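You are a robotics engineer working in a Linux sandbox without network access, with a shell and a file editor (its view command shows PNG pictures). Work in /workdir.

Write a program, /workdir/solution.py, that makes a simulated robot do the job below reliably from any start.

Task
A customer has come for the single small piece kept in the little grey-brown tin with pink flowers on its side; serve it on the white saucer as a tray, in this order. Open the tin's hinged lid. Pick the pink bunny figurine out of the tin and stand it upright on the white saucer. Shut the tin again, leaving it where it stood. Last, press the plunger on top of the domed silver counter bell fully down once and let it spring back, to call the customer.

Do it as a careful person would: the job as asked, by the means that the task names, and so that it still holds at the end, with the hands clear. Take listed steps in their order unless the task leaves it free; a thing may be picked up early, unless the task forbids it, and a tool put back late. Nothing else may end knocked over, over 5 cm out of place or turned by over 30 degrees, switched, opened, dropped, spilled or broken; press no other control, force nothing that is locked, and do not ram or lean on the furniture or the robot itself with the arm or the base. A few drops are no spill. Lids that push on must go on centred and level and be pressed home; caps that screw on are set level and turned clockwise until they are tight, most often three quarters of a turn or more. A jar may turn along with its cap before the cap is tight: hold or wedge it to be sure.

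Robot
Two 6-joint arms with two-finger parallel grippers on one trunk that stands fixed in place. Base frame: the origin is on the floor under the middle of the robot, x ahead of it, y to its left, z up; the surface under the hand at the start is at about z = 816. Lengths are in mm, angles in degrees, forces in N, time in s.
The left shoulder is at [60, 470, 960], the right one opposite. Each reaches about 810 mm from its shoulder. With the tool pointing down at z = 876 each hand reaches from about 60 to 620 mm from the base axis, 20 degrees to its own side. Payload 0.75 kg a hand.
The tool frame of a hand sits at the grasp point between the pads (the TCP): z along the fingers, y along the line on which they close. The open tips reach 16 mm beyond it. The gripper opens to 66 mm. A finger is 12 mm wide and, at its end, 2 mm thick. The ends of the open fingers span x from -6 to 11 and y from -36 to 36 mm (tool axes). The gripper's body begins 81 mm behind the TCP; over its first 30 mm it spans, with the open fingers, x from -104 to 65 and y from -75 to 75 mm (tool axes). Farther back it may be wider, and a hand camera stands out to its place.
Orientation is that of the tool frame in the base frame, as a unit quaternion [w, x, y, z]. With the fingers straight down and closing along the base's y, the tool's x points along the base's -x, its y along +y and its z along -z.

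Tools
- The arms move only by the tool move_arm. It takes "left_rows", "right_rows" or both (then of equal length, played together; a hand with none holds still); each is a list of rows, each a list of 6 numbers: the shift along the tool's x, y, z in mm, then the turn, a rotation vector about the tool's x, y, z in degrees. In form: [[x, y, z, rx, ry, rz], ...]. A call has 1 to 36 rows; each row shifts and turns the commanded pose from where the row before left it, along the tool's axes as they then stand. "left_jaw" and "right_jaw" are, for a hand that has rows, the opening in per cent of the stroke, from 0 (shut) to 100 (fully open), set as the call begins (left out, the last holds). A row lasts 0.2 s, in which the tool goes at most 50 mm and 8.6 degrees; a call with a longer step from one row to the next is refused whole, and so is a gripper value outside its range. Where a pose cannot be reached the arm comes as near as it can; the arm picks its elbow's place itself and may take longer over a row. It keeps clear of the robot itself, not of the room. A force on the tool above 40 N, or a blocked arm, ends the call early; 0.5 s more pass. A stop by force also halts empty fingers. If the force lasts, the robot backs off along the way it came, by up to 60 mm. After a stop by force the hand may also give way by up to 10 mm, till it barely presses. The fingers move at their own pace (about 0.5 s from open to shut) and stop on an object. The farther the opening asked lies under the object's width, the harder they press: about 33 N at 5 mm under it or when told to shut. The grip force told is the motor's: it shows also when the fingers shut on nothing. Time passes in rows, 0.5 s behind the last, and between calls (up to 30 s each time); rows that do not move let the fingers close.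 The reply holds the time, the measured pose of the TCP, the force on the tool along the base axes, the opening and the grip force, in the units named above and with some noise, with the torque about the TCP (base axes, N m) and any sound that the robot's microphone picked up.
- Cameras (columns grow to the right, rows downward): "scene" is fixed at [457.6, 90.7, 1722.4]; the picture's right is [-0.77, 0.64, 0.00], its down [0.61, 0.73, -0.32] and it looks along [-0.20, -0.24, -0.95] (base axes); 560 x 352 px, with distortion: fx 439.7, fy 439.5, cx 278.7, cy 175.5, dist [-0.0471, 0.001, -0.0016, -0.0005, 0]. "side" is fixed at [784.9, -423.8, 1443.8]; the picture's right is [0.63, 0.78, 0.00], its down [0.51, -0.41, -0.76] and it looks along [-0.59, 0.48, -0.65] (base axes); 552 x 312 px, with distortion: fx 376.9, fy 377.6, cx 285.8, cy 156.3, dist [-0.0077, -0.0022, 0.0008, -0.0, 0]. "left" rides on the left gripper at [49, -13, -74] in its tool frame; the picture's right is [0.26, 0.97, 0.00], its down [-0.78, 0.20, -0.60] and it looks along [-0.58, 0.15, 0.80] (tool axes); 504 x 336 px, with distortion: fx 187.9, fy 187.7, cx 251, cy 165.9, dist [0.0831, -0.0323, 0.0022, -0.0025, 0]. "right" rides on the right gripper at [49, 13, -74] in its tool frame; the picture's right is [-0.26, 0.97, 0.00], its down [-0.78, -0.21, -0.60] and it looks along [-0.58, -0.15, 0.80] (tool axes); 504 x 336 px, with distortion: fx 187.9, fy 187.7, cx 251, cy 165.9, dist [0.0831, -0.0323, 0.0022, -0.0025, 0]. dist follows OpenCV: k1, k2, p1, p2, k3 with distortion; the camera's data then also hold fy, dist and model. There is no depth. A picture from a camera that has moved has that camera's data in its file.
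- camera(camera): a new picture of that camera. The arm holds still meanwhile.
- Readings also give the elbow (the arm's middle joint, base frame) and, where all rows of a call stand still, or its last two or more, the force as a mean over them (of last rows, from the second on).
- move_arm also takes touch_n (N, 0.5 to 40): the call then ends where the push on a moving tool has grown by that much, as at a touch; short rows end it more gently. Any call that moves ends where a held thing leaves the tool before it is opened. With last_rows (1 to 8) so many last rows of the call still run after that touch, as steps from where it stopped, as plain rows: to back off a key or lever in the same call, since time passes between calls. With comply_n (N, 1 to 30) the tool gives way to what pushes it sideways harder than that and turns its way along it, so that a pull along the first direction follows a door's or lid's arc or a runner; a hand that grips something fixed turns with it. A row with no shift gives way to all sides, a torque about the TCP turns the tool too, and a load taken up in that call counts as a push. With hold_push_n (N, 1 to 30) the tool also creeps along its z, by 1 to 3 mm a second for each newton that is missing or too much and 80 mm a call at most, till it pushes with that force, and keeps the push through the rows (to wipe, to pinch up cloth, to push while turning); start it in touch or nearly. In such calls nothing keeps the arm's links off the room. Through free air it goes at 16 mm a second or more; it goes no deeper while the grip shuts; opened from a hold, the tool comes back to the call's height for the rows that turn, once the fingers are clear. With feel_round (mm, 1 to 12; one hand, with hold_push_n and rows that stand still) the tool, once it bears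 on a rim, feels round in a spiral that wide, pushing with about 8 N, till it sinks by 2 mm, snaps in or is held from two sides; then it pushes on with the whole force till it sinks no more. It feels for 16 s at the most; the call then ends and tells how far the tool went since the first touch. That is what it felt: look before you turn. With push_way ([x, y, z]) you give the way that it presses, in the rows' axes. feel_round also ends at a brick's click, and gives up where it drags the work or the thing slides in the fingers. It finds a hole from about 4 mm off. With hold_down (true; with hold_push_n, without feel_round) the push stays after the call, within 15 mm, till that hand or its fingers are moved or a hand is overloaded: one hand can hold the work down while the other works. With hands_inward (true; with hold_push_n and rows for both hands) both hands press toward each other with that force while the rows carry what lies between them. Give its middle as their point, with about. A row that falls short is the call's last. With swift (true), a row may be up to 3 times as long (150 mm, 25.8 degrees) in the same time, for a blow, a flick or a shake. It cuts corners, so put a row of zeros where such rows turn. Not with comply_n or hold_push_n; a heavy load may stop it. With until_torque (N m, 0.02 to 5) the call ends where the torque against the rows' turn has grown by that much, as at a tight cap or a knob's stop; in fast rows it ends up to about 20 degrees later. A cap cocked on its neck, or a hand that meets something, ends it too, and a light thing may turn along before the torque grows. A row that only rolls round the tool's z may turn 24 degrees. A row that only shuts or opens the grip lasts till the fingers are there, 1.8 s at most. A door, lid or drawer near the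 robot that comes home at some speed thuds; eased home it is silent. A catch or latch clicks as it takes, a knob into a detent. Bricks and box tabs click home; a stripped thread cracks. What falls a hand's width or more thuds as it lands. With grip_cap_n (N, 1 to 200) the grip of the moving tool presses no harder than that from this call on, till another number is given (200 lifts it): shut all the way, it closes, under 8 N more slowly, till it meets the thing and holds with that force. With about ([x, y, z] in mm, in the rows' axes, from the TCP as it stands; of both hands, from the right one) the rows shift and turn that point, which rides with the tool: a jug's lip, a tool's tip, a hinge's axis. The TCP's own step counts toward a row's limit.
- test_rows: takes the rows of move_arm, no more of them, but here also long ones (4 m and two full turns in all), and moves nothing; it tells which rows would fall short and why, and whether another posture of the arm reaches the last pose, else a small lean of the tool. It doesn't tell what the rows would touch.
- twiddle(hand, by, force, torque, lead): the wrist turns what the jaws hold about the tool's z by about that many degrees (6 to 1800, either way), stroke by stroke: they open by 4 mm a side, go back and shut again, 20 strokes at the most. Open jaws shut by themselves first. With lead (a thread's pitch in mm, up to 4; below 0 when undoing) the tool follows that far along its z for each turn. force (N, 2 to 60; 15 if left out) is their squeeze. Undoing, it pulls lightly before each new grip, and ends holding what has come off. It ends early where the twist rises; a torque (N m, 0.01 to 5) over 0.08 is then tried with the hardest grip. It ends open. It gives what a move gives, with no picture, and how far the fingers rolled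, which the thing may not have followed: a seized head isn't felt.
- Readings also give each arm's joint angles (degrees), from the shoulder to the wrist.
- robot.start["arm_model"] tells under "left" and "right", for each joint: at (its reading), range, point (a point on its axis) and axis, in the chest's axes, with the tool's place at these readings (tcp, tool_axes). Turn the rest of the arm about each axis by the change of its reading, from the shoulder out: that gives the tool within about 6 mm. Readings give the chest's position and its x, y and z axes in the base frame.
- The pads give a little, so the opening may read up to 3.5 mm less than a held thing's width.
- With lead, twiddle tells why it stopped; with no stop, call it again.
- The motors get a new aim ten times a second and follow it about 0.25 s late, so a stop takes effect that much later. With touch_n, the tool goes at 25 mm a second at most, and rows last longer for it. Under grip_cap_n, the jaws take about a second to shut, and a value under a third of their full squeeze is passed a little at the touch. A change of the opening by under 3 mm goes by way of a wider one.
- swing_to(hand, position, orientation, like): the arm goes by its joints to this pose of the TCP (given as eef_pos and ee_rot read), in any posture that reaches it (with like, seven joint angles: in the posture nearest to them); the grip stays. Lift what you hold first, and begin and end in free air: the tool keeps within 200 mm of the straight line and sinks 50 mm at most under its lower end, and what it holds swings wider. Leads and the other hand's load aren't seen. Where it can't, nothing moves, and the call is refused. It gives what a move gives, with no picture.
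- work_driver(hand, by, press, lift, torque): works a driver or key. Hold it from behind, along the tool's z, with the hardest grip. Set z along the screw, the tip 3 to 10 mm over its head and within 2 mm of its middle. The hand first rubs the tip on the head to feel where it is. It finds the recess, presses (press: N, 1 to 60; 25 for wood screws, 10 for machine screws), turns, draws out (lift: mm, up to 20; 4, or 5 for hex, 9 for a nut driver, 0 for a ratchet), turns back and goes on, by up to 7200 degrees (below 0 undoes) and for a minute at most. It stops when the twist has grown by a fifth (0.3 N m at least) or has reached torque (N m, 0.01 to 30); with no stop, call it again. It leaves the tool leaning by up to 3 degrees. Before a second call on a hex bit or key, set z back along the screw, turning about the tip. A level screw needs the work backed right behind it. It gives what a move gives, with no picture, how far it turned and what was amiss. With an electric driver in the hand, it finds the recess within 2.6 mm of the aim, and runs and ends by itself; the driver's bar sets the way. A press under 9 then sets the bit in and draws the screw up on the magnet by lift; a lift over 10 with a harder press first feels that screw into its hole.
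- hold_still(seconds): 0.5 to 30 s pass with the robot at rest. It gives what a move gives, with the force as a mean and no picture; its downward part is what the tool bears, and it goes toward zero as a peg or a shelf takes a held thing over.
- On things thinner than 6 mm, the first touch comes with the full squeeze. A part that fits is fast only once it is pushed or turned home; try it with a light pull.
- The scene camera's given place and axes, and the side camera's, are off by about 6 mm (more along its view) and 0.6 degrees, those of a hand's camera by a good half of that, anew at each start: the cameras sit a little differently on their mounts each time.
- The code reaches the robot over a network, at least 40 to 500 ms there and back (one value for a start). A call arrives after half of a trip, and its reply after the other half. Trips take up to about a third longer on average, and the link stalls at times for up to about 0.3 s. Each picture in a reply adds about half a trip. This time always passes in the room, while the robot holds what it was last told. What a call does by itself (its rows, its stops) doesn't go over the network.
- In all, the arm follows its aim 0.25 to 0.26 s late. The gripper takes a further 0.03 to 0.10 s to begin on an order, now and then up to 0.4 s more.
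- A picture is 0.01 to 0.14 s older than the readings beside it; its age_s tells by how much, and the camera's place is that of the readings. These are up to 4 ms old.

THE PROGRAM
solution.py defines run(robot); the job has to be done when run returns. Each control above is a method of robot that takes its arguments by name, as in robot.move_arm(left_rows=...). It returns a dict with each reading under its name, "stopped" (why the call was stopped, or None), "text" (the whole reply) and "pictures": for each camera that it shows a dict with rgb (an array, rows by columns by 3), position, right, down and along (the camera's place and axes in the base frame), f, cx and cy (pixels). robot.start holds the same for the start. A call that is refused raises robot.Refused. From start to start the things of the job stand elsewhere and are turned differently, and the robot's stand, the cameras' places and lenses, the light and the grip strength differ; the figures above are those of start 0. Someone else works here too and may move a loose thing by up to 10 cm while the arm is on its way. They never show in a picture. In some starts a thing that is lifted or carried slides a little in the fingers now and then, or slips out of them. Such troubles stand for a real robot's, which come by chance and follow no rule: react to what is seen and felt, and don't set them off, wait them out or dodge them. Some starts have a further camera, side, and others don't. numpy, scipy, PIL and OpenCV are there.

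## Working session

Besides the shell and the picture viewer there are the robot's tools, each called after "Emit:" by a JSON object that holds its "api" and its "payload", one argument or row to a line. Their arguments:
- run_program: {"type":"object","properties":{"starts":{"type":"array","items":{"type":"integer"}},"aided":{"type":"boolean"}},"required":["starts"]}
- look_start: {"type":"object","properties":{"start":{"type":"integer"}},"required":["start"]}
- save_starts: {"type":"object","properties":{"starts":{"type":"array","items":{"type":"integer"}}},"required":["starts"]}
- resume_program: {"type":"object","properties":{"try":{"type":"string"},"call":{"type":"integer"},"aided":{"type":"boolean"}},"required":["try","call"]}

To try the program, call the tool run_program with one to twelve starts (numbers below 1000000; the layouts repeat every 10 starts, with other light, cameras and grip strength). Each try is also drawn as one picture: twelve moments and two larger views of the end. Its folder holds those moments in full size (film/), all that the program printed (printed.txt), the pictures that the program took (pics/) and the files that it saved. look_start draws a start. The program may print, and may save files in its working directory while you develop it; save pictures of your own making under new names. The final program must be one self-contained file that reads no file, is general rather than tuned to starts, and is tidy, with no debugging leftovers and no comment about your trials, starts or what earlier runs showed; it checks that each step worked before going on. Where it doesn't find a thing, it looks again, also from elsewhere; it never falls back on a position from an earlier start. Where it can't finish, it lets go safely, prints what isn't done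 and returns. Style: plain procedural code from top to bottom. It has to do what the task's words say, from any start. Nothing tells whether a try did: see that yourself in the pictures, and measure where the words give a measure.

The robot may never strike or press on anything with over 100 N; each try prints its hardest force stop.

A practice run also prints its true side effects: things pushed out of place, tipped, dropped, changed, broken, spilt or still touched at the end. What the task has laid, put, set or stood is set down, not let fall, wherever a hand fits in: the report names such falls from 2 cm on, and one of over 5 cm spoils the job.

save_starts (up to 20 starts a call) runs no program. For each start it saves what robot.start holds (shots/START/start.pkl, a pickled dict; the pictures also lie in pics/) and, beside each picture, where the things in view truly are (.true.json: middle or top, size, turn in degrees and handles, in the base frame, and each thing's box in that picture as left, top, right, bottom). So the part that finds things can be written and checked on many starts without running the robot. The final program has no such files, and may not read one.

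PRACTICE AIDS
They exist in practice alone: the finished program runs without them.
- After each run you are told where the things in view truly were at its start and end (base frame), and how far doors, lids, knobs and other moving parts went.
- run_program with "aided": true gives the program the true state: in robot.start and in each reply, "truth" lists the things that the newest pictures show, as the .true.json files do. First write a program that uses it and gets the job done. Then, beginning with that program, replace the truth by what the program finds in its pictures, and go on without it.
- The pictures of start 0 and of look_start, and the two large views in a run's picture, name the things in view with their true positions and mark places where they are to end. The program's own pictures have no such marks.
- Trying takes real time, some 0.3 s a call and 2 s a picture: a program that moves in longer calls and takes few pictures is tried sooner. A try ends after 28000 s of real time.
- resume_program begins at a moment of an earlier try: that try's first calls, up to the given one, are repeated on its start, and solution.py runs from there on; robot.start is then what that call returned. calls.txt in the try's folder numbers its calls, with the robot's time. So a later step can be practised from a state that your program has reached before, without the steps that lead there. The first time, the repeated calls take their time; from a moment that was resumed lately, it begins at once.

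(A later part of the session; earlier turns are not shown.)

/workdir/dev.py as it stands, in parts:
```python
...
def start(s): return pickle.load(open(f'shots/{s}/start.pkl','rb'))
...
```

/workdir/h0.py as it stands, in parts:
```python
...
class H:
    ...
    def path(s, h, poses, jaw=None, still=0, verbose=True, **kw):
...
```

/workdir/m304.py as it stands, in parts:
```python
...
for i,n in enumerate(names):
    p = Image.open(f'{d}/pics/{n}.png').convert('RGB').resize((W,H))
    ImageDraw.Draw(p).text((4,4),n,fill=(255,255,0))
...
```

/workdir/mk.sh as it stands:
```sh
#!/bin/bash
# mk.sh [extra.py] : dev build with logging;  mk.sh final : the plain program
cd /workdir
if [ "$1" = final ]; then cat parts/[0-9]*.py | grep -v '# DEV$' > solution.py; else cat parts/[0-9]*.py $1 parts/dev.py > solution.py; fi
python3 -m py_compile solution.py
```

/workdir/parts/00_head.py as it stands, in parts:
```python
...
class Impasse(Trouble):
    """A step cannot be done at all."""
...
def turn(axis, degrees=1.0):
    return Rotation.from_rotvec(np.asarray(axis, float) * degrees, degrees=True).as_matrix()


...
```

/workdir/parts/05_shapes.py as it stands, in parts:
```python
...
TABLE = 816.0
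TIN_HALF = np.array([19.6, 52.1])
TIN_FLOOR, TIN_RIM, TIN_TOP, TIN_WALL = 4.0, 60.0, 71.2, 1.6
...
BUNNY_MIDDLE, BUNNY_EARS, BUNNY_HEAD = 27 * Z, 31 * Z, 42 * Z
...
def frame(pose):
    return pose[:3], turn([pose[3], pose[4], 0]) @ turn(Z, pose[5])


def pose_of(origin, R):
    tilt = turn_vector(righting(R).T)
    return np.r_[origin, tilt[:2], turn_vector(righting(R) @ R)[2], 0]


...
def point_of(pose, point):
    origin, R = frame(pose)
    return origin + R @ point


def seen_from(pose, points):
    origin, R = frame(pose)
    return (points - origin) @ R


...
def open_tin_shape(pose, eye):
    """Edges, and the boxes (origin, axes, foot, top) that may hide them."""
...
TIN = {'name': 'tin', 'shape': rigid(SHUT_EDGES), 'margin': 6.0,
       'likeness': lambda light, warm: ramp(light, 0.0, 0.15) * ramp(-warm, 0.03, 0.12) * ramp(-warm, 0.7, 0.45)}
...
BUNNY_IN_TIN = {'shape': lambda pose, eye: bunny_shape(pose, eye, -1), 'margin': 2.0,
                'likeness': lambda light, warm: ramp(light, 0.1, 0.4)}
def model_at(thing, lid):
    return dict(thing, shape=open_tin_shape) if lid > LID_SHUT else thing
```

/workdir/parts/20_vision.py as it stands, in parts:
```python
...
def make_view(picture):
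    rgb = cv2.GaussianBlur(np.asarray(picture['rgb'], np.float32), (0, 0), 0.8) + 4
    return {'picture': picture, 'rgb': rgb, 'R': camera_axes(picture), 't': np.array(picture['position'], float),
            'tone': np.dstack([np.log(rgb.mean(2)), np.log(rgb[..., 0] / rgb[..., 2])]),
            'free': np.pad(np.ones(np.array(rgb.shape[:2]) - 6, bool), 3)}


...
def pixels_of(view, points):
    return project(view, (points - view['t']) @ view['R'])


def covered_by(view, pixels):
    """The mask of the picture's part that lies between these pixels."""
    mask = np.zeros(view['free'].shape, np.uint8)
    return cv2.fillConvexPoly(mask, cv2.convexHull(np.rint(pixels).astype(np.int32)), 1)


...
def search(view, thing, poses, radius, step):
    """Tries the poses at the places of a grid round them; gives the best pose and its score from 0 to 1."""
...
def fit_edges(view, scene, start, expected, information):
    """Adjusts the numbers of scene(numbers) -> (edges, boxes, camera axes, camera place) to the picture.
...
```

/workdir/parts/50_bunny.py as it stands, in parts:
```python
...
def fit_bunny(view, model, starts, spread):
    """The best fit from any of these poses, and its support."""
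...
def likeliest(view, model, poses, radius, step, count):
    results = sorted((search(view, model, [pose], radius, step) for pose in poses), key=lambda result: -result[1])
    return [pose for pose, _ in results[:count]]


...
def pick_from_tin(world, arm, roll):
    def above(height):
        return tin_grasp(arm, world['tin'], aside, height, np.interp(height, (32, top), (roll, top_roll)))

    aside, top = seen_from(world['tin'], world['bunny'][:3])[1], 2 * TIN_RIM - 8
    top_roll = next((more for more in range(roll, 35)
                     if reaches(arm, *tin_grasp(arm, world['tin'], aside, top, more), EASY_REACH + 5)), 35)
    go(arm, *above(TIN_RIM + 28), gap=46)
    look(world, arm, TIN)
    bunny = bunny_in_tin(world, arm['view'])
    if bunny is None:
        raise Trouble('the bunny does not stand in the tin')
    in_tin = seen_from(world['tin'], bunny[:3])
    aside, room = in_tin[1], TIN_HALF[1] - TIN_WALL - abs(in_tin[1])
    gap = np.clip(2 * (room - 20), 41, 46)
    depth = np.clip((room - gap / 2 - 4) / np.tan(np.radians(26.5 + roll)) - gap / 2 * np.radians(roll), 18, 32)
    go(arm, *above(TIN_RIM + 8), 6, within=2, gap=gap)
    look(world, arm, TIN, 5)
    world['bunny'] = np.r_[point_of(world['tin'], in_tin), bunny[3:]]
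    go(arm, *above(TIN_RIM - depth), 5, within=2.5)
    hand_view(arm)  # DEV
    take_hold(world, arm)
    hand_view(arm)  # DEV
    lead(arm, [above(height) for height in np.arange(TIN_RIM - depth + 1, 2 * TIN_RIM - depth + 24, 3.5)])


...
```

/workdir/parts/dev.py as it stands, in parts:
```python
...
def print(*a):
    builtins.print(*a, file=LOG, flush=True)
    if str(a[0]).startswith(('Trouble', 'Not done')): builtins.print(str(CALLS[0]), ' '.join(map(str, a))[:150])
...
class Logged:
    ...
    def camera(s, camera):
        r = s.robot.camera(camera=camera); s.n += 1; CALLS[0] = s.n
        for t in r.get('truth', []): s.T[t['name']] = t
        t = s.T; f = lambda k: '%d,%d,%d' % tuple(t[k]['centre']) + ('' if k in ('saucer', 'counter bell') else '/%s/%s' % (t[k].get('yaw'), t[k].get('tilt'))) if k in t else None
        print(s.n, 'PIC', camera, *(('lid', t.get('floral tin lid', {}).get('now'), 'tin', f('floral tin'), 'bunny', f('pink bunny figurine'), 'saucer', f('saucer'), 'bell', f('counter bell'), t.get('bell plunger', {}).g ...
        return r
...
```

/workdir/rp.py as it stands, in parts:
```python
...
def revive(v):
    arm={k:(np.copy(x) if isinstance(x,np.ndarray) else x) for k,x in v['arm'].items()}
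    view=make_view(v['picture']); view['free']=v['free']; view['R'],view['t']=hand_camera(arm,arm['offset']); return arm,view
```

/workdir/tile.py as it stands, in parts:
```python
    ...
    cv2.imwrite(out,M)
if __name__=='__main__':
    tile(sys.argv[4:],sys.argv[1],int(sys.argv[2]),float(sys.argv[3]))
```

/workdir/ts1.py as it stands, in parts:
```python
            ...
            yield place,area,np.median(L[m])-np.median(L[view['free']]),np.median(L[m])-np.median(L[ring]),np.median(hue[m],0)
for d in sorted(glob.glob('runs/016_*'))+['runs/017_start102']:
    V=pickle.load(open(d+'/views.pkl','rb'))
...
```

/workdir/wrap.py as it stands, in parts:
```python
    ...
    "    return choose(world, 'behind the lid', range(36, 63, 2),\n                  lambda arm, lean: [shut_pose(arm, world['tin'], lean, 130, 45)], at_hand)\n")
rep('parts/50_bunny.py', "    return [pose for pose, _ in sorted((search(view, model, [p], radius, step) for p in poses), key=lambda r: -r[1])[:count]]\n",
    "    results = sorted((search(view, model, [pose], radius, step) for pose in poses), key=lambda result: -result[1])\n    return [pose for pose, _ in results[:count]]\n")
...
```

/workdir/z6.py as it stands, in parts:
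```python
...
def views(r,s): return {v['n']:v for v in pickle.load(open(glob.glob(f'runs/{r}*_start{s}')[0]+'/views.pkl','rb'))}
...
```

View /workdir/viz/b.png

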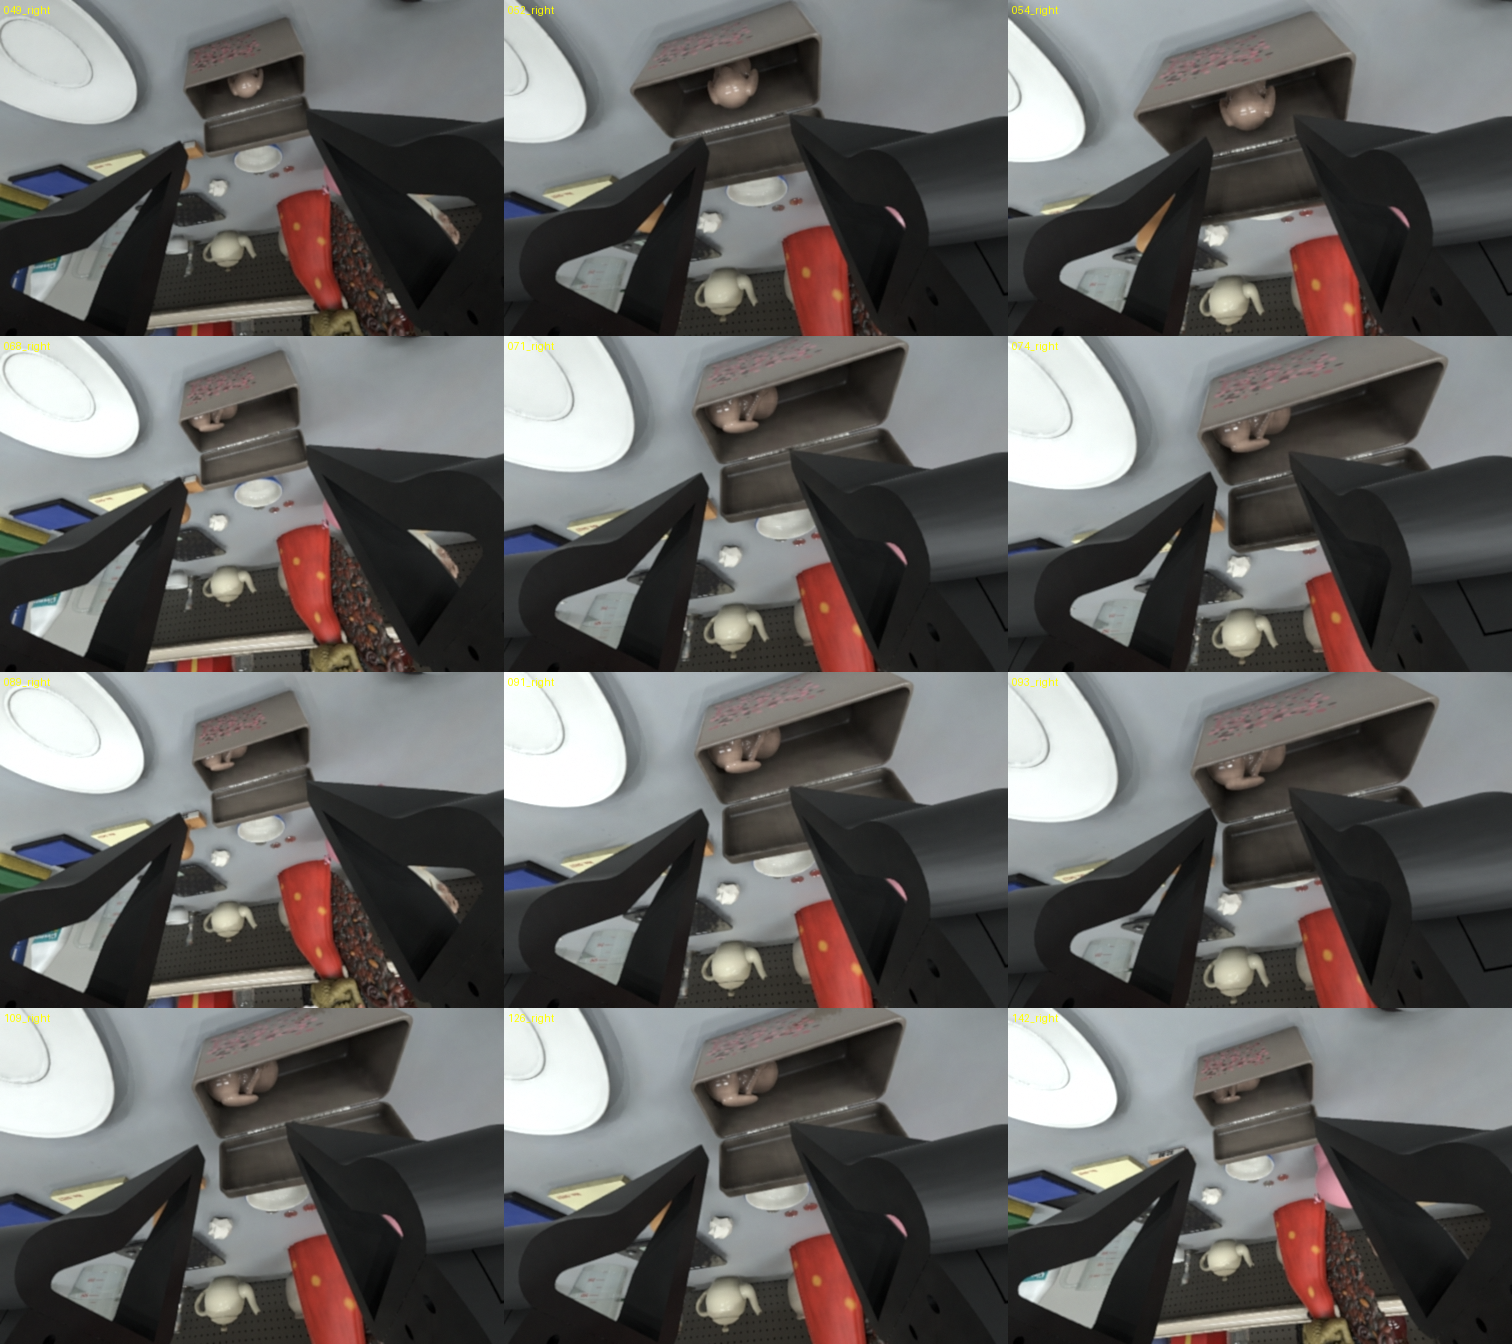

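```bash
cd /workdir && diff old/parts5/50_bunny.py old/parts6_exp/50_bunny.py; cat parts/dev.py; echo ------; cat mkres.py; echo ------; cat res.py; echo -----; cat rp.py; ls runs | tail -30
```

```text
34c34
<     """The pose of the bunny if it stands in the tin."""
---
>     """The pose of the bunny if it stands in the tin or lies along its floor."""
40a41,47
>     if support < 0.83:
>         turns = [frame(tin)[1] @ turn(X, tilt) @ turn(Z, roll) for tilt in (-85, 85) for roll in range(0, 360, 45)]
>         poses = [pose_of(point_of(tin, [0, y, 18]) - R @ BUNNY_MIDDLE, R) for R in turns for y in range(-24, 25, 6)]
>         lying = fit_bunny(view, BUNNY_IN_TIN, likeliest(view, BUNNY_IN_TIN, poses, 4, 2, 8), (3, 3, 2, 10, 10, 20))
>         print('   lying in tin', seen_from(tin, point_of(lying[0], BUNNY_MIDDLE)), frame(lying[0])[1][:, 2], 'support %.2f' % lying[1])  # DEV
>         if lying[1] > max(support, 0.78):
>             return lying[0]
43a51,67
> def tin_grasp(arm, tin, aside, height, roll, pitch=15):
>     """The fingertips in or over the tin, clear of its front wall and of the open lid."""
>     point = np.array([0.55 * pitch - 1.75, aside, height])
>     return on_thing(tin, point, turn(X, -roll * arm['side']) @ pitched(pitch), TIP_MIDDLE)
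> 
> 
> def easy_roll(arm, tin, aside, height):
>     return next((roll for roll in range(35) if reaches(arm, *tin_grasp(arm, tin, aside, height, roll), EASY_REACH + 5)), 35)
> 
> 
> def peer_into_tin(world, arm):
>     tin, height = world['tin'], TIN_RIM + 28
>     go(arm, *tin_grasp(arm, tin, 0, height, easy_roll(arm, tin, 0, height)), 15, gap=46)
>     look(world, arm, TIN)
>     return bunny_in_tin(world, arm['view'])
> 
> 
147c171
<             pose = bunny_in_tin(world, arm['view'])
---
>             pose = peer_into_tin(world, arm)
154c178
<     raise Impasse('the bunny does not stand in the tin, and is not to be seen on the counter or the saucer')
---
>     raise Impasse('the bunny is not to be seen in the tin, on the saucer or on the counter')
168c192
< def take_hold(world, arm):
---
> def take_hold(world, arm, widths=(18, 39)):
170c194
<     if not 18 < arm['gap'] < 39:
---
>     if not widths[0] < arm['gap'] < widths[1]:
176,180d199
< def tin_grasp(arm, tin, aside, height, roll):
<     """The fingertips in or over the tin, clear of its front wall and of the open lid."""
<     return on_thing(tin, np.array([6.5, aside, height]), turn(X, -roll * arm['side']) @ pitched(15), TIP_MIDDLE)
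< 
< 
197,202c216,217
<     aside, top = seen_from(world['tin'], world['bunny'][:3])[1], 2 * TIN_RIM - 8
<     top_roll = next((more for more in range(roll, 35) if reaches(arm, *tin_grasp(arm, world['tin'], aside, top, more), EASY_REACH + 5)), 35)
<     go(arm, *above(TIN_RIM + 28), gap=46)
<     look(world, arm, TIN)
<     bunny = bunny_in_tin(world, arm['view'])
<     if bunny is None:
---
>     bunny = peer_into_tin(world, arm)
>     if bunny is None or not upright(bunny):
204c219
<     in_tin = seen_from(world['tin'], bunny[:3])
---
>     in_tin, top = seen_from(world['tin'], bunny[:3]), 2 * TIN_RIM - 8
205a221
>     top_roll = max(roll, easy_roll(arm, world['tin'], aside, top))
217a234,300
> def steep_pose(arm, tin, aside, height):
>     """The fingertips in or over the tin, the hand as upright as its reach allows."""
>     for lean in [(0, pitch) for pitch in range(8, 15)] + [(roll, 15) for roll in range(35)]:
>         pose = tin_grasp(arm, tin, aside, height, *lean)
>         if reaches(arm, *pose, REACH + np.interp(height, (30, TIN_RIM), (12, 0))):
>             return pose
>     raise Trouble(f"the {arm['name']} arm does not reach into the tin")
> 
> 
> def plan_end_grasp(world):
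>     """The arm that reaches into the tin most steeply, for only so do the fingers fit round the ends of the lying bunny."""
>     def strain(arm):
>         return stretch_of(arm, *tin_grasp(arm, world['tin'], 0, 22, 0)) - 10 * reaches_saucer(world, arm)
> 
>     return min(world['arms'], key=strain), None
> 
> 
> def sweep_pose(arm, tin, end, aside, height, roll):
>     """The shut fingers slanting toward one end of the tin, so that they get down behind what lies there."""
>     return tin_grasp(arm, tin, end * aside, height, -end * arm['side'] * roll, 12)
> 
> 
> def push_to_middle(world, arm, end):
>     """Pushes the lying bunny from this end of the tin to its middle."""
>     def plan(world, at_hand):
>         return choose(world, 'behind the bunny', range(18, 36, 2),
>                       lambda arm, roll: [sweep_pose(arm, world['tin'], end, 44, TIN_RIM + 12, roll)], at_hand)
> 
>     other, roll = plan(world, arm)
>     arm, roll = (arm, roll) if other is arm else find_tin_for(world, plan)
>     go(arm, *sweep_pose(arm, world['tin'], end, 36, TIN_RIM + 12, roll), 10, within=2, gap=0)
>     tin = look(world, arm, TIN, 8)
>     go(arm, *sweep_pose(arm, tin, end, 45, 32, roll), 5, within=2)
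>     feel_down(arm, 10)
>     hand_view(arm)  # DEV
>     height = seen_from(tin, arm['p'] + arm['R'] @ TIP_MIDDLE)[2]
>     print('height', height)  # DEV
>     lead(arm, [sweep_pose(arm, tin, end, aside, height + 1, roll) for aside in np.linspace(44, 30, 10)])
>     hand_view(arm)  # DEV
>     go(arm, *sweep_pose(arm, tin, end, 36, TIN_RIM + 12, roll), 6)
> 
> 
> def pick_by_ends(world, arm, _):
>     bunny = peer_into_tin(world, arm)
>     if bunny is None or upright(bunny):
>         raise Trouble('the bunny does not lie in the tin')
>     middle = seen_from(world['tin'], point_of(bunny, BUNNY_MIDDLE))
>     if abs(middle[1]) > 5:
>         push_to_middle(world, arm, np.sign(middle[1]))
>         raise Trouble('pushed')
>     go(arm, *steep_pose(arm, world['tin'], 0, TIN_RIM + 8), 6, within=1.5, gap=63)
>     tin = look(world, arm, TIN, 5)
>     world['bunny'] = bunny + np.r_[point_of(tin, middle) - point_of(bunny, BUNNY_MIDDLE), 0, 0, 0, 0]
>     go(arm, *steep_pose(arm, tin, 0, 30), 5, within=1.5)
>     for gap in (63, 59.5, 56):
>         lead(arm, [], gap, 2)
>         feel_down(arm, 8)
>         print('height', seen_from(tin, arm['p'] + arm['R'] @ TIP_MIDDLE), arm['gap'])  # DEV
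>         hand_view(arm)  # DEV
>     take_hold(world, arm, (47, 59))
>     hand_view(arm)  # DEV
>     go(arm, *steep_pose(arm, tin, 0, 40), 3)
>     hand_view(arm)  # DEV
>     go(arm, *steep_pose(arm, tin, 0, TIN_RIM + 36), 5)
>     hand_view(arm)  # DEV
> 
> 
372c455
<     let_go(arm, GRASP_GAP + 4)
---
>     let_go(arm, np.clip(arm['gap'] + 12, GRASP_GAP + 4, STROKE))
413c496,501
<         arm, way = plan_tin_grasp(world, looking) if in_tin else plan_grasp(world)
---
>         if in_tin and upright(world['bunny']):
>             pick, (arm, way) = pick_from_tin, plan_tin_grasp(world, looking)
>         elif in_tin:
>             pick, (arm, way) = pick_by_ends, plan_end_grasp(world)
>         else:
>             pick, (arm, way) = pick_from_counter, plan_grasp(world)
419c507
<             (pick_from_tin if in_tin else pick_from_counter)(world, take_turn(world, arm), way)
---
>             pick(world, take_turn(world, arm), way)

import pickle, builtins, traceback
LOG = open('log.txt', 'w')
def print(*a):
    builtins.print(*a, file=LOG, flush=True)
    if str(a[0]).startswith(('Trouble', 'Not done')): builtins.print(str(CALLS[0]), ' '.join(map(str, a))[:150])
np.set_printoptions(suppress=True, precision=1, linewidth=200)
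CALLS = [0]
class Logged:
    def __init__(s, robot):
        s.robot = robot; s.start = robot.start; s.Refused = robot.Refused; s.T = {}; s.n = 0
    def camera(s, camera):
        r = s.robot.camera(camera=camera); s.n += 1; CALLS[0] = s.n
        for t in r.get('truth', []): s.T[t['name']] = t
        t = s.T; f = lambda k: '%d,%d,%d' % tuple(t[k]['centre']) + ('' if k in ('saucer', 'counter bell') else '/%s/%s' % (t[k].get('yaw'), t[k].get('tilt'))) if k in t else None
        print(s.n, 'PIC', camera, *(('lid', t.get('floral tin lid', {}).get('now'), 'tin', f('floral tin'), 'bunny', f('pink bunny figurine'), 'saucer', f('saucer'), 'bell', f('counter bell'), t.get('bell plunger', {}).get('now')) if t else ()))
        return r
    def move_arm(s, **k):
        r = s.robot.move_arm(**k); s.n += 1; CALLS[0] = s.n; h = 'left' if 'left_rows' in k else 'right'
        extra = [l for l in r['text'].split('\n') if not any(l.startswith(x) for x in ('time', 'left_', 'right_', 'chest', 'left joints', 'right joints', 'stopped'))]
        print(s.n, h[0], 't%.0f' % r['time'], len(k[h+'_rows']), np.array(r[h+'_eef_pos']), 'F', np.array(r[h+'_ft_force']).round(), 'gap', r[h+'_finger_gap'], r[h+'_gripper_force'], r['stopped'] or '', extra or '')
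        return r
    def __getattr__(s, k): return getattr(s.robot, k)
_hand_view = hand_view
VIEWS = []
def hand_view(arm):
    v = _hand_view(arm); VIEWS.append({'n': arm['robot'].n, 'arm': {k: np.copy(x) if isinstance(x, np.ndarray) else x for k, x in arm.items() if k not in ('robot', 'view')}, 'picture': v['picture'], 'free': v['free'], 'truth': dict(arm['robot'].T), 'fits': [], 'world': {k: x for k, x in WORLD[0].items() if k not in ('robot', 'arms', 'overview')}}); return v
WORLD = [{}]
_persist = persist
def persist(world, step):
    WORLD[0] = world; return _persist(world, step)
_locate = locate
def locate(arm, view, thing, pose, *a, **k):
    p = _locate(arm, view, thing, pose, *a, **k); VIEWS[-1]['fits'].append((thing['name'], None, pose, p, view['R'], view['t'], k)); return p
_fit_bunny = fit_bunny
def fit_bunny(view, model, starts, spread):
    r = _fit_bunny(view, model, starts, spread); VIEWS[-1]['fits'].append(('bunny', False, r[0], r[0] if r[1] > .75 else None, view['R'], view['t'], r[1])); return r
_follow = follow
def follow(arm, poses, gap, rest, **k):
    q0 = arm['q'].copy(); r = _follow(arm, poses, gap, rest, **k)
    if len(poses): print('      miss', arm['p'] - poses[-1][0], 'joints', (arm['q'] - arm['goal']), 'moved', arm['q'] - q0)
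    return r
_run = run
def run(robot):
    try: _run(Logged(robot))
    finally: pickle.dump(VIEWS, open('views.pkl', 'wb'))
------
from sim import *
from rp import *
# mkres.py run start call : writes res.py, which rebuilds the world as logged at or before that call
run_,s,call=sys.argv[1],int(sys.argv[2]),int(sys.argv[3])
V=[v for v in views(run_,s) if v['n']<=call]
st=start(s%10)
def lit(x):
    if isinstance(x,np.ndarray): return 'np.array(%r)'%x.tolist()
    if isinstance(x,dict): return '{'+', '.join('%r: %s'%(k,lit(v)) for k,v in x.items())+'}'
    if isinstance(x,(list,tuple)): return '['+', '.join(lit(v) for v in x)+']'
    if isinstance(x,np.generic): return repr(x.item())
    return repr(x)
arms={}
for v in V: arms[v['arm']['name']]={k:v['arm'][k] for k in ('at','points','axes','tcp','tool','offset','information','camera_place','calibrated')}
w=dict(V[-1]['world'])
open('res.py','w').write(f'''

def resumed(robot):
    pictures = {{c: robot.camera(camera=c)['pictures'][c] for c in ('left', 'right', 'scene')}}
    robot.start = dict(robot.start, arm_model={lit(st['arm_model'])}, pictures=pictures)
    world = dict({lit(w)}, robot=robot, arms=[make_arm(robot, 'left'), make_arm(robot, 'right')])
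    for arm in world['arms']:
        arm.update({lit(arms)}.get(arm['name'], {{}}))
        take_readings(arm, robot.start)
    view = next(fixed_views(world)); world['overview'] = dict(view, clutter=clutter_in(world, view)); world.update({{'set down': False}})
    WORLD[0] = world
    return world
''')
------


def resumed(robot):
    pictures = {c: robot.camera(camera=c)['pictures'][c] for c in ('left', 'right', 'scene')}
    robot.start = dict(robot.start, arm_model={'left': {'at': [59.65, 8.9, 0.0, 70.57, -0.02, 101.18, 59.57], 'range': [[-175.0, 175.0], [-104.0, 70.0], [0.0, 0.0], [2.0, 178.0], [-175.0, 175.0], [-105.0, 126.0], [-175.0, 175.0]], 'point': [[60.0, 470.0, -48.1], [60.0, 470.0, 0.0], [60.0, 470.0, 0.0], [113.2, 379.2, 287.2], [212.5, 209.5, 323.7], [262.2, 124.7, 342.0], [261.7, 125.7, 237.2]], 'axis': [[0.0, 0.0, -1.0], [0.8629, 0.5053, 0.0], [0.0, 0.0, 0.0], [0.8629, 0.5053, 0.0], [-0.4968, 0.8484, -0.1827], [0.8629, 0.5054, 0.0004], [0.0054, -0.01, 0.9999]], 'slides': [False, False, False, False, False, False, False], 'tcp': [261.2, 126.6, 142.2], 'tool_axes': [[-1.0, 0.0004, 0.0046], [0.0004, 1.0, 0.01], [-0.0046, 0.01, -0.9999]]}, 'right': {'at': [50.43, 8.71, 0.0, 84.28, 0.04, 87.7, 50.32], 'range': [[-175.0, 175.0], [-104.0, 70.0], [0.0, 0.0], [2.0, 178.0], [-175.0, 175.0], [-105.0, 126.0], [-175.0, 175.0]], 'point': [[60.0, -470.0, -48.0], [60.0, -470.0, 0.0], [60.0, -470.0, 0.0], [126.4, -389.6, 287.5], [253.7, -235.6, 277.1], [317.3, -158.6, 271.9], [316.4, -159.6, 167.1]], 'axis': [[0.0, 0.0, 1.0], [-0.7709, 0.637, 0.0], [0.0, 0.0, 0.0], [-0.7709, 0.637, 0.0], [0.6361, 0.7698, -0.0522], [-0.7709, 0.637, 0.0006], [-0.0082, -0.0089, -0.9999]], 'slides': [False, False, False, False, False, False, False], 'tcp': [315.7, -160.4, 72.1], 'tool_axes':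 [[-1.0, -0.0012, 0.0074], [-0.0013, 1.0, -0.0089], [-0.0074, -0.0089, -0.9999]]}}, pictures=pictures)
    world = dict({'bunny': np.array([427.6065906723128, 8.345224640211427, 917.0910424671094, 0.0, 0.0, 0.0, 0.0]), 'set down': False, 'rung': False, 'tin': np.array([427.6310409266203, 3.9344613572369043, 816.1705687635836, 0.08177961451714603, 0.02845274154477393, -6.907845644882594, 96.07840270828498]), 'saucer': np.array([366.53333333333336, -271.53333333333336, 816.0, 0.0, 0.0, 0.0, 0.0]), 'bell': np.array([381.2666666666667, 181.93333333333334, 816.0, 0.0, 0.0, 0.0, 0.0])}, robot=robot, arms=[make_arm(robot, 'left'), make_arm(robot, 'right')])
    for arm in world['arms']:
        arm.update({'left': {'at': np.array([59.65, 8.9, 70.57, -0.02, 101.18, 59.57]), 'points': np.array([[60.294000000000004, 469.888, 911.9], [60.294000000000004, 469.888, 960.0], [113.47584, 379.07735999999994, 1247.2], [212.7419, 209.35750000000002, 1283.7], [262.42494, 124.54756, 1302.0], [261.92514, 125.54766000000001, 1197.2]]), 'axes': np.array([[0.0, 0.0, -1.0], [0.8630336228742045, 0.5051464795370006, 0.0], [0.8630336228742045, 0.5051464795370006, 0.0], [-0.4966372410200037, 0.8485111846526786, -0.18270254609979245], [0.8629899604455556, 0.5052209102702515, 0.0003999948460994073], [0.005398191180312091, -0.01000143420703884, 0.9999354133371731]]), 'tcp': np.array([261.42532, 126.44776, 1102.2]), 'tool': np.array([[-0.9999892445170785, 0.0006229659150384861, -0.004595950786470886], [0.0005769733856378305, 0.999949814962669, 0.010001732741713303], [0.004601950877098507, 0.009998973426962118, -0.9999394194542647]]), 'offset': np.array([0.14564763461159233, -0.8008719194054308, 1.2410001832674624, -1.596094223754989, -1.9108708125400655, 0.457261916974243]), 'information': np.array([[4.959952554449881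, 0.008426959905941127, 0.03754346916179545, 0.3049893935849628, 0.4987021866944718, -1.1511555874718316], [0.008426959905673588, 53.618341939036334, 31.593230600119806, 10.645461355872872, -1.3871469723865655, -0.924398990946301], [0.03754346916128657, 31.593230600118964, 22.092084208656626, 5.106336562485416, 3.642463226974013, -1.3175849472865662], [0.30498939358608385, 10.645461355873056, 5.106336562485332, 21.03049908812685, -1.124362291623056, 4.4601013065582515], [0.4987021866950771, -1.3871469723868524, 3.6424632269743906, -1.1243622916234648, 10.018134713331925, -1.5012451870815535], [-1.1511555874719352, -0.924398990946319, -1.3175849472864853, 4.460101306558143, -1.5012451870814618, 6.697568373798057]]), 'camera_place': np.array([46.19862673005088, -15.840653566239522, -69.67372029450864]), 'calibrated': True}, 'right': {'at': np.array([50.43, 8.71, 84.28, 0.04, 87.7, 50.32]), 'points': np.array([[60.106, -470.112, 912.0], [60.106, -470.112, 960.0], [126.52208, -389.72528000000005, 1247.5], [253.85287999999997, -235.75073999999998, 1237.1], [317.46828, -158.76345999999998, 1231.9], [316.56807999999995, -159.76327999999998, 1127.1]]), 'axes': np.array([[0.0, 0.0, 1.0], [-0.770751077075822, 0.6371363882140623, 0.0], [-0.770751077075822, 0.6371363882140623, 0.0], [0.6362730071529994, 0.7696958212321522, -0.052201562680075995], [-0.7707509383484135, 0.6371362735359481, 0.0005999831377101988], [-0.008201999570443467, -0.008898598218636847, -0.9999267683949608]]), 'tcp': np.array([315.86791999999997, -160.56314, 1032.1]), 'tool': np.array([[-0.9999720606254073, -0.0010828549675715774, -0.007396309464588656], [-0.0010169892833993143, 0.9999598488185123, -0.008903172673581877], [0.007405653338781739, -0.008895401957043294, -0.9999330118176158]]), 'offset': np.array([0.6034100393887658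, -0.030910818040425687, 0.6633871079418582, -1.5468127621699803, -2.189704947942658, 0.9798361886002135]), 'information': np.array([[3.4982511736025583, -0.0300722864434925, -0.05254457232830536, 0.7252708063549107, -0.18905776478296094, -0.8338433071708443], [-0.03007228644360161, 56.443241642120405, 32.606318837415735, 5.848059832444136, 2.606384333750223, -0.06406590023961659], [-0.052544572329149206, 32.606318837416396, 22.283382779824024, 4.7985857506061285, 7.244842068733021, -1.1288473568979474], [0.7252708063577791, 5.8480598324436475, 4.798585750606607, 19.923018269217263, 2.6183036582340478, 3.30976022934627], [-0.18905776478434042, 2.6063843337496255, 7.244842068733757, 2.6183036582335952, 12.006802937433228, -2.247265480734176], [-0.8338433071711091, -0.06406590023960565, -1.1288473568979012, 3.309760229346203, -2.247265480734117, 2.349257182494037]]), 'camera_place': np.array([45.81853906264918, 10.656755164662961, -72.0208500311679]), 'calibrated': True}}.get(arm['name'], {}))
        take_readings(arm, robot.start)
    view = next(fixed_views(world)); world['overview'] = dict(view, clutter=clutter_in(world, view)); world.update({'set down': False})
    WORLD[0] = world
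    return world
-----
from sim import *
def views(run,start): return pickle.load(open(glob.glob(f'runs/{run}*_start{start}')[0]+'/views.pkl','rb'))
def revive(v):
    arm={k:(np.copy(x) if isinstance(x,np.ndarray) else x) for k,x in v['arm'].items()}
    view=make_view(v['picture']); view['free']=v['free']; view['R'],view['t']=hand_camera(arm,arm['offset']); return arm,view
035_start3
035_start5
035_start7
036_start2
037_start0
037_start1
037_start3
037_start4
037_start5
037_start8
038_start3
039_start0
040_start10
040_start11
040_start13
040_start14
040_start15
040_start18
041_start10
042_start3
043_start300
043_start301
043_start302
043_start303
043_start304
043_start305
043_start306
043_start307
043_start308
043_start309
```

```bash
cd /workdir && cat sim.py | head -60; cat tl1.py | head -60; cat runs/043_start304/pics/071_right.json
```

```text
from dev import *
import time,sys
np.set_printoptions(suppress=True, precision=2, linewidth=200)
import os
exec(''.join(open('parts/'+f).read() for f in sorted(os.listdir('parts')) if f[0].isdigit()))
NAMES={'tin':'floral tin','saucer':'saucer','bell':'counter bell'}
class Fake:
    def __init__(s,st): s.start=st
    def camera(s,camera): return {'pictures':{camera:s.pic}}
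def overlay(view,thing,pose,s=2,col=(0,255,0),im=None):
    if im is None:
        im=np.asarray(view['picture']['rgb'])[...,::-1].copy(); im[~view['free']]=im[~view['free']]*0.7+30; im=cv2.resize(im,None,fx=s,fy=s,interpolation=cv2.INTER_CUBIC)
    if pose is not None:
        e,b=thing['shape'](pose,view['t']); ok=showing(e[:,0],e,b,view['t'])
        for a in project(view,(e[ok,0]-view['t'])@view['R']): cv2.circle(im,tuple(((a+.5)*s).astype(int)),1,col,-1)
    return im
from rp import *
import sim
def lying_fit(view, tin):
    a, b = TIN_HALF - TIN_WALL - 1
    mouth = np.array([point_of(tin, [x, y, TIN_RIM]) for x in (-a, a) for y in (-b, b)])
    view = dict(view, free=view['free'] & (covered_by(view, pixels_of(view, mouth)) > 0))
    out=[]
    for way in (90,-90):
        poses=[]
        for roll in range(0,360,30):
            R=frame(tin)[1]@turn(X,way)@turn(Z,roll)
            for y in range(-21,22,7): poses.append(pose_of(point_of(tin,[0,y,TIN_FLOOR+12])-R@BUNNY_MIDDLE,R))
        for p in likeliest(view,BUNNY_IN_TIN,poses,4,2,4):
            out.append(fit_bunny(view,BUNNY_IN_TIN,[p],(4,4,2.5,8,8,25)))
    return sorted(out,key=lambda f:-f[1]),view
ims=[]
for v in views(sys.argv[1],int(sys.argv[2])):
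    if v['n']<7 or not v['fits'] or v['fits'][0][3] is None: continue
    arm,view=revive(v); f=v['fits'][0]; view['R'],view['t']=f[4],f[5]; tin=f[3]
    t=time.time(); out,vw=lying_fit(view,tin)
    print(v['n'],'%.1fs'%(time.time()-t))
    for p,s in out[:6]:
        R=frame(tin)[1].T@frame(p)[1]
        print('   mid',seen_from(tin,point_of(p,BUNNY_MIDDLE)),'axis',R[:,2],'back',R[:,0],'%.2f'%s)
    ims.append(overlay(view,BUNNY,out[0][0],3)[:600,450:1050])
tile(ims,'viz/a.png',4,1,None)
{"position": [359.8, -74.7, 982.9], "right": [0.2719, 0.9566, 0.1047], "down": [0.6212, -0.2575, 0.7402], "along": [0.735, -0.1361, -0.6642], "f": 187.9, "cx": 251.0, "cy": 165.9, "fy": 187.7, "dist": [0.0831, -0.0323, 0.0022, -0.0025, 0], "model": "radial", "age_s": 0.044}
```

```bash
cd /workdir && cat > tl2.py <<'EOF'
from rp import *
import json
from PIL import Image
def load(d,n):
    p=json.load(open(f'{d}/pics/{n}.json')); p['rgb']=np.array(Image.open(f'{d}/pics/{n}.png').convert('RGB')); return make_view(p)
def tinfit(view,guess):
    view['free'][150:]=False
    best=None
    for lid in (96,):
        g=search(view,model_at(TIN,lid),[np.r_[guess[:2],TABLE,0,0,t,lid] for t in range(-18,19,6)],50,3)[0]
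        n,_,s=fit_edges(view,lambda n:(*open_tin_shape(n,view['t']),view['R'],view['t']),g,g,np.diag(1/np.array([15,15,8,4,4,10,4.])**2))
    return n,s
def both(view,tin):
    a, b = TIN_HALF - TIN_WALL - 1
    mouth = np.array([point_of(tin, [x, y, TIN_RIM]) for x in (-a, a) for y in (-b, b)])
    view = dict(view, free=view['free'] & (covered_by(view, pixels_of(view, mouth)) > 0))
    poses = [np.r_[point_of(tin, [2, y, TIN_FLOOR]), 0, 0, tin[5] + t, 0] for y in range(-30, 31, 6) for t in (-40, 0, 40)]
    st = fit_bunny(view, BUNNY_IN_TIN, likeliest(view, BUNNY_IN_TIN, poses, 4, 2, 3), (3, 3, 1, 2, 2, 20))
    turns = [frame(tin)[1] @ turn(X, tilt) @ turn(Z, roll) for tilt in (-85, 85) for roll in range(0, 360, 45)]
    poses = [pose_of(point_of(tin, [0, y, 18]) - R @ BUNNY_MIDDLE, R) for R in turns for y in range(-24, 25, 6)]
    ly = fit_bunny(view, BUNNY_IN_TIN, likeliest(view, BUNNY_IN_TIN, poses, 4, 2, 8), (3, 3, 2, 10, 10, 20))
    return st,ly
def report(tag,view,tin):
    st,ly=both(view,tin)
    print(tag,'standing',seen_from(tin,st[0][:3]),'%.2f'%st[1],' lying',seen_from(tin,point_of(ly[0],BUNNY_MIDDLE)),frame(ly[0])[1][:,2],'%.2f'%ly[1],flush=True)
    return st,ly
if __name__=='__main__':
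    d='runs/043_start304'
    for n in '049 052 054 068 071 074 089 091 093 106 109 111 124 126 128 140 142'.split():
        v=load(d,n+'_right'); tin,s=tinfit(v,np.array([425,-40.]))
        report(f'{n} tin {tin.round(0)} {s:.2f}',v,tin)
EOF
python3 tl2.py
```

```text
049 tin [409. -50. 813.   2.   3.  -2.  97.] 0.97 standing [4.69 3.15 4.29] 0.98  lying [-1.68 -2.74 17.93] [0.07 0.98 0.16] 0.62
052 tin [413. -49. 817.   3.   3.  -1.  96.] 0.93 standing [ 5.17 -0.96  4.41] 0.97  lying [ 1.25 27.17 17.59] [0.01 0.99 0.13] 0.71
054 tin [414. -50. 818.   3.   2.  -2.  96.] 0.96 standing [ 4.85 -0.59  4.79] 0.87  lying [ -9.52 -11.1   14.35] [-0.05  1.    0.06] 0.74
068 tin [407. -54. 813.   2.   3.  -1.  97.] 0.97 standing [ -1.54 -32.06   3.78] 0.91  lying [  3.64 -26.82  21.29] [ 0.02 -0.99  0.16] 0.92
071 tin [412. -54. 819.   3.   2.  -2.  94.] 0.95 standing [ -1.74 -33.43   3.96] 0.89  lying [  7.59 -29.97  11.08] [ 0.12  0.99 -0.12] 0.83
074 tin [412. -55. 820.   2.   2.  -2.  94.] 0.97 standing [ -3.03 -32.2    3.61] 0.76  lying [  5.13 -24.68  20.04] [ 0.02 -0.99  0.12] 0.83
089 tin [411. -51. 814.   2.   3.  -1.  97.] 0.95 standing [ -3.14 -30.91   3.71] 0.95  lying [  4.22 -27.02  20.15] [ 0.12 -0.99  0.12] 0.94
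091 tin [416. -50. 820.   2.   2.  -1.  96.] 0.93 standing [ -2.1  -32.45   3.74] 0.95  lying [  8.54 -28.65   9.53] [ 0.1   0.98 -0.18] 0.92
093 tin [417. -51. 819.   3.   2.  -1.  94.] 0.96 standing [ -3.21 -32.39   3.74] 0.90  lying [  4.36 -24.91  21.38] [ 0.02 -0.99  0.14] 0.85
106 tin [415. -48. 814.   2.   3.  -0.  97.] 0.95 standing [ -1.95 -31.82   3.67] 0.83  lying [  0.91 -26.41  17.07] [0.04 0.99 0.1 ] 0.91
109 tin [420. -48. 819.   2.   2.  -1.  95.] 0.94 standing [ -1.95 -32.45   3.66] 0.93  lying [  7.77 -28.24  10.26] [ 0.07  0.99 -0.15] 0.89
111 tin [420. -48. 819.   3.   2.  -1.  95.] 0.97 standing [ -2.99 -32.37   3.8 ] 0.85  lying [  4.59 -24.65  20.62] [ 0.02 -0.99  0.13] 0.82
124 tin [418. -46. 814.   2.   3.  -0.  97.] 0.96 standing [ -2.41 -30.61   3.66] 0.86  lying [  4.19 -26.46  19.81] [ 0.05 -0.99  0.12] 0.93
126 tin [423. -45. 818.   3.   2.  -0.  92.] 0.94 standing [ -1.74 -32.97   3.84] 0.96  lying [  8.15 -28.81  11.1 ] [ 0.08  0.99 -0.11] 0.94
128 tin [424. -47. 820.   3.   2.  -1.  94.] 0.98 standing [ -3.18 -32.01   3.62] 0.82  lying [  9.98 -28.58  10.54] [ 0.03  0.98 -0.17] 0.92
140 tin [420. -26. 815.   2.   3.  -1.  97.] 0.92 standing [ -3.85 -28.51   3.59] 0.94  lying [  4.61 -21.18  17.94] [ 0.03 -1.    0.04] 0.93
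142 tin [419. -26. 814.   2.   3.  -0.  98.] 0.96 standing [ -3.4  -25.31   3.68] 0.78  lying [  4.72 -22.06  18.16] [ 0.02 -1.    0.06] 0.98
```

```bash
cd /workdir && cat > tl3.py <<'EOF'
from tl2 import *
for d in sorted(glob.glob('runs/017_start102')+glob.glob('runs/037_*')+glob.glob('runs/040_*')+glob.glob('runs/039_*')):
    if not os.path.exists(d+'/views.pkl'): continue
    V=pickle.load(open(d+'/views.pkl','rb')); k=0
    for v in V:
        f=[f for f in v['fits'] if f[0]=='tin' and f[3] is not None and f[3][6]>85]
        if not f or not any(g[0]=='bunny' for g in v['fits']): continue
        try: arm,view=revive(v)
        except Exception as e: print(e); continue
        view['R'],view['t']=f[0][4],f[0][5]
        b=v['truth'].get('pink bunny figurine',{})
        report(f"{d[5:]} {v['n']} true {b.get('centre')} tilt {b.get('tilt')} |",view,f[0][3]); k+=1
        if k>=6: break
EOF
timeout 560 python3 tl3.py 2>&1 | cut -c1-190
```

```text
037_start0 36 true [421.0, -52.0, 847.0] tilt 0 | standing [2.81 2.71 4.09] 0.95  lying [-4.59 -2.5  13.48] [-0.1   0.99 -0.03] 0.75
037_start0 38 true [421.0, -52.0, 847.0] tilt 0 | standing [3.8  0.54 4.11] 0.93  lying [-0.99 -2.   22.37] [ 0.   -0.97  0.22] 0.61
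037_start1 33 true [471.0, 53.0, 847.0] tilt 0 | standing [ 5.2  -0.23  4.  ] 0.90  lying [-4.93  7.76 14.21] [-0.04 -1.   -0.02] 0.89
037_start1 39 true [471.0, 53.0, 847.0] tilt 0 | standing [ 4.05 -0.08  4.41] 0.88  lying [-0.12 14.75 19.71] [-0.03  0.99  0.16] 0.67
037_start3 34 true [419.0, 5.0, 847.0] tilt 0 | standing [ 3.86 -1.82  3.92] 0.87  lying [-3.19  8.47 15.93] [-0.06 -1.    0.04] 0.81
037_start3 36 true [419.0, 5.0, 847.0] tilt 0 | standing [3.49 0.34 4.44] 0.94  lying [-0.67 20.84 20.33] [ 0.04 -0.98  0.17] 0.71
037_start4 33 true [420.0, -54.0, 847.0] tilt 0 | standing [4.48 0.75 3.9 ] 0.91  lying [-4.02  2.04 15.06] [-0.09  1.    0.02] 0.65
037_start4 35 true [420.0, -54.0, 847.0] tilt 0 | standing [4.2  0.28 4.15] 0.94  lying [ 0.48 13.52 17.74] [-0.04  1.    0.06] 0.69
037_start5 34 true [473.0, 0.0, 847.0] tilt 0 | standing [ 3.98 -0.07  4.  ] 0.86  lying [ 1.65  3.88 16.88] [-0.01 -1.    0.08] 0.73
037_start5 36 true [473.0, 0.0, 847.0] tilt 0 | standing [ 4.11 -0.13  4.27] 0.90  lying [  1.06 -14.47  17.53] [-0.   -1.    0.05] 0.69
037_start8 35 true [420.0, 1.0, 847.0] tilt 0 | standing [3.46 3.56 3.99] 0.86  lying [ -3.78 -18.11  13.3 ] [-0.11  0.99 -0.05] 0.77
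037_start8 37 true [420.0, 1.0, 847.0] tilt 0 | standing [4.1  0.4  4.26] 0.90  lying [-3.3  22.82 15.12] [-0.05 -1.   -0.03] 0.75
040_start10 34 true [422.0, -54.0, 847.0] tilt 0 | standing [4.13 0.67 4.  ] 0.89  lying [-4.56  3.99 12.8 ] [-0.1   0.99 -0.06] 0.00
040_start10 36 true [422.0, -54.0, 847.0] tilt 0 | standing [ 4.26 -0.02  4.08] 0.89  lying [ -0.95 -14.33  20.23] [-0.05 -0.99  0.15] 0.70
040_start10 52 true [417.0, -77.0, 837.0] tilt 78 | standing [  0.69 -27.01   4.12] 0.43  lying [  2.22 -21.01  16.13] [ 0.01 -1.    0.02] 0.92
040_start10 54 true [417.0, -77.0, 837.0] tilt 78 | standing [  2.95 -30.57   4.11] 0.48  lying [  2.49 -20.88  18.44] [-0.02 -1.    0.09] 0.96
040_start11 35 true [469.0, 50.0, 847.0] tilt 0 | standing [ 3.81 -1.88  4.06] 0.92  lying [ 3.1  -6.57 20.98] [0.05 0.98 0.21] 0.53
040_start11 41 true [469.0, 50.0, 847.0] tilt 0 | standing [ 4.05 -0.31  4.07] 0.94  lying [  0.52 -20.79  18.81] [-0.04 -0.99  0.11] 0.67
040_start11 57 true [474.0, 28.0, 834.0] tilt 98 | standing [  4.22 -18.94   3.99] 0.45  lying [-2.76 -7.27 16.7 ] [-0.02 -1.    0.06] 0.97
040_start11 59 true [474.0, 28.0, 834.0] tilt 98 | standing [ -0.7  -10.69   3.9 ] 0.44  lying [  2.03 -13.55  17.2 ] [-0.03  1.    0.06] 0.95
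040_start13 36 true [421.0, -1.0, 847.0] tilt 0 | standing [4.05 1.5  4.01] 0.90  lying [  5.36 -18.32  21.01] [0.03 0.98 0.19] 0.54
040_start13 38 true [421.0, -1.0, 847.0] tilt 0 | standing [3.98 0.27 4.29] 0.90  lying [-2.62 19.83 20.97] [-0.03 -0.98  0.2 ] 0.64
040_start13 54 true [415.0, 16.0, 834.0] tilt 95 | standing [ 0.4  -8.12  3.87] 0.37  lying [-3.13 13.7  19.29] [ 0.01 -0.98  0.17] 0.95
040_start13 56 true [415.0, 16.0, 834.0] tilt 95 | standing [-1.44 27.2   3.91] 0.65  lying [ -1.15 -10.71  15.13] [0.04 1.   0.03] 0.98
040_start14 34 true [419.0, -54.0, 847.0] tilt 0 | standing [2.58 4.71 4.04] 0.98  lying [-4.17 -3.02 14.16] [-0.05 -1.   -0.01] 0.68
040_start14 36 true [419.0, -54.0, 847.0] tilt 0 | standing [3.6  0.88 4.49] 0.91  lying [  1.35 -17.42  17.73] [0.11 0.99 0.1 ] 0.66
040_start14 52 true [424.0, -46.0, 847.0] tilt 0 | standing [3.53 8.49 4.11] 0.92  lying [-4.75 12.67 14.65] [-0.06  1.   -0.  ] 0.68
040_start14 54 true [424.0, -46.0, 847.0] tilt 0 | standing [3.44 7.42 4.31] 0.95  lying [ 3.67 19.92 17.23] [-0.08  1.    0.05] 0.75
040_start15 37 true [476.0, -4.0, 847.0] tilt 0 | standing [2.98 5.32 3.99] 0.93  lying [ 1.66 -0.74 15.18] [-0.03 -1.   -0.  ] 0.67
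040_start15 39 true [476.0, -4.0, 847.0] tilt 0 | standing [3.66 0.22 4.34] 0.89  lying [  0.63 -13.59  17.43] [-0.   -1.    0.06] 0.69
040_start15 55 true [471.0, 22.0, 837.0] tilt 75 | standing [ 3.34 13.09  3.71] 0.55  lying [ 2.9  23.08 17.07] [-0.02  1.    0.05] 1.00
040_start15 57 true [471.0, 22.0, 837.0] tilt 75 | standing [ 4.35 18.13  3.84] 0.58  lying [ 0.77 21.85 15.96] [0.01 1.   0.02] 1.00
040_start18 36 true [425.0, 0.0, 847.0] tilt 0 | standing [4.9  0.28 4.  ] 0.87  lying [-4.51  6.42 13.57] [-0.12  0.99 -0.04] 0.67
040_start18 38 true [425.0, 0.0, 847.0] tilt 0 | standing [3.16 0.33 4.55] 0.94  lying [ -1.35 -14.27  22.77] [-0.01 -0.97  0.24] 0.66
040_start18 61 true [424.0, -15.0, 832.0] tilt 90 | standing [-0.83 -2.48  3.74] 0.44  lying [ 1.16 15.5  16.47] [-0.05  1.    0.01] 1.00
040_start18 63 true [424.0, -15.0, 832.0] tilt 90 | standing [ 0.65 -3.5   3.87] 0.43  lying [-2.79 -3.68 16.25] [-0.09 -1.    0.04] 1.00
```

```bash
cd /workdir && python3 - <<'EOF'
s=open('parts/50_bunny.py').read()
a="""    gap = np.clip(2 * (room - 20), 41, 46)
"""
b=a+"""    if room < gap / 2 + 6:
        raise Impasse("no finger fits between the bunny and the tin's end")
"""
assert s.count(a)==1
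open('parts/50_bunny.py','w').write(s.replace(a,b))
EOF
python3 - <<'EOF'
import sys; sys.path.insert(0,'/workdir')
import os; os.chdir('/workdir')
from sim import *
def lit(x):
    if isinstance(x,np.ndarray): return repr(x.tolist())
    if isinstance(x,dict): return '{'+', '.join('%r: %s'%(k,lit(v)) for k,v in x.items())+'}'
    if isinstance(x,(list,tuple)): return '['+', '.join(lit(v) for v in x)+']'
    if isinstance(x,np.generic): return repr(x.item())
    return repr(x)
open('ex12.py','w').write(f'''

_plain_run = run
def run(robot):
    pictures = {{c: robot.camera(camera=c)['pictures'][c] for c in ('left', 'right', 'scene', 'side')}}
    robot.start = dict(robot.start, arm_model={lit(start(4)['arm_model'])}, pictures=pictures)
    _plain_run(robot)
''')
EOF
sed -i "s/def hand_view(arm):\n    v = _hand_view/&/" parts/dev.py; ./mk.sh ex12.py && tail -c 300 ex12.py
```

```text
, 0.1335], [-0.8638, 0.5039, 0.0019], [-0.0081, -0.0102, -0.9999]], 'slides': [False, False, False, False, False, False, False], 'tcp': [262.9, -121.8, 126.4], 'tool_axes': [[-1.0, -0.0008, 0.0073], [-0.0009, 0.9999, -0.0102], [-0.0073, -0.0102, -0.9999]]}}, pictures=pictures)
    _plain_run(robot)
```

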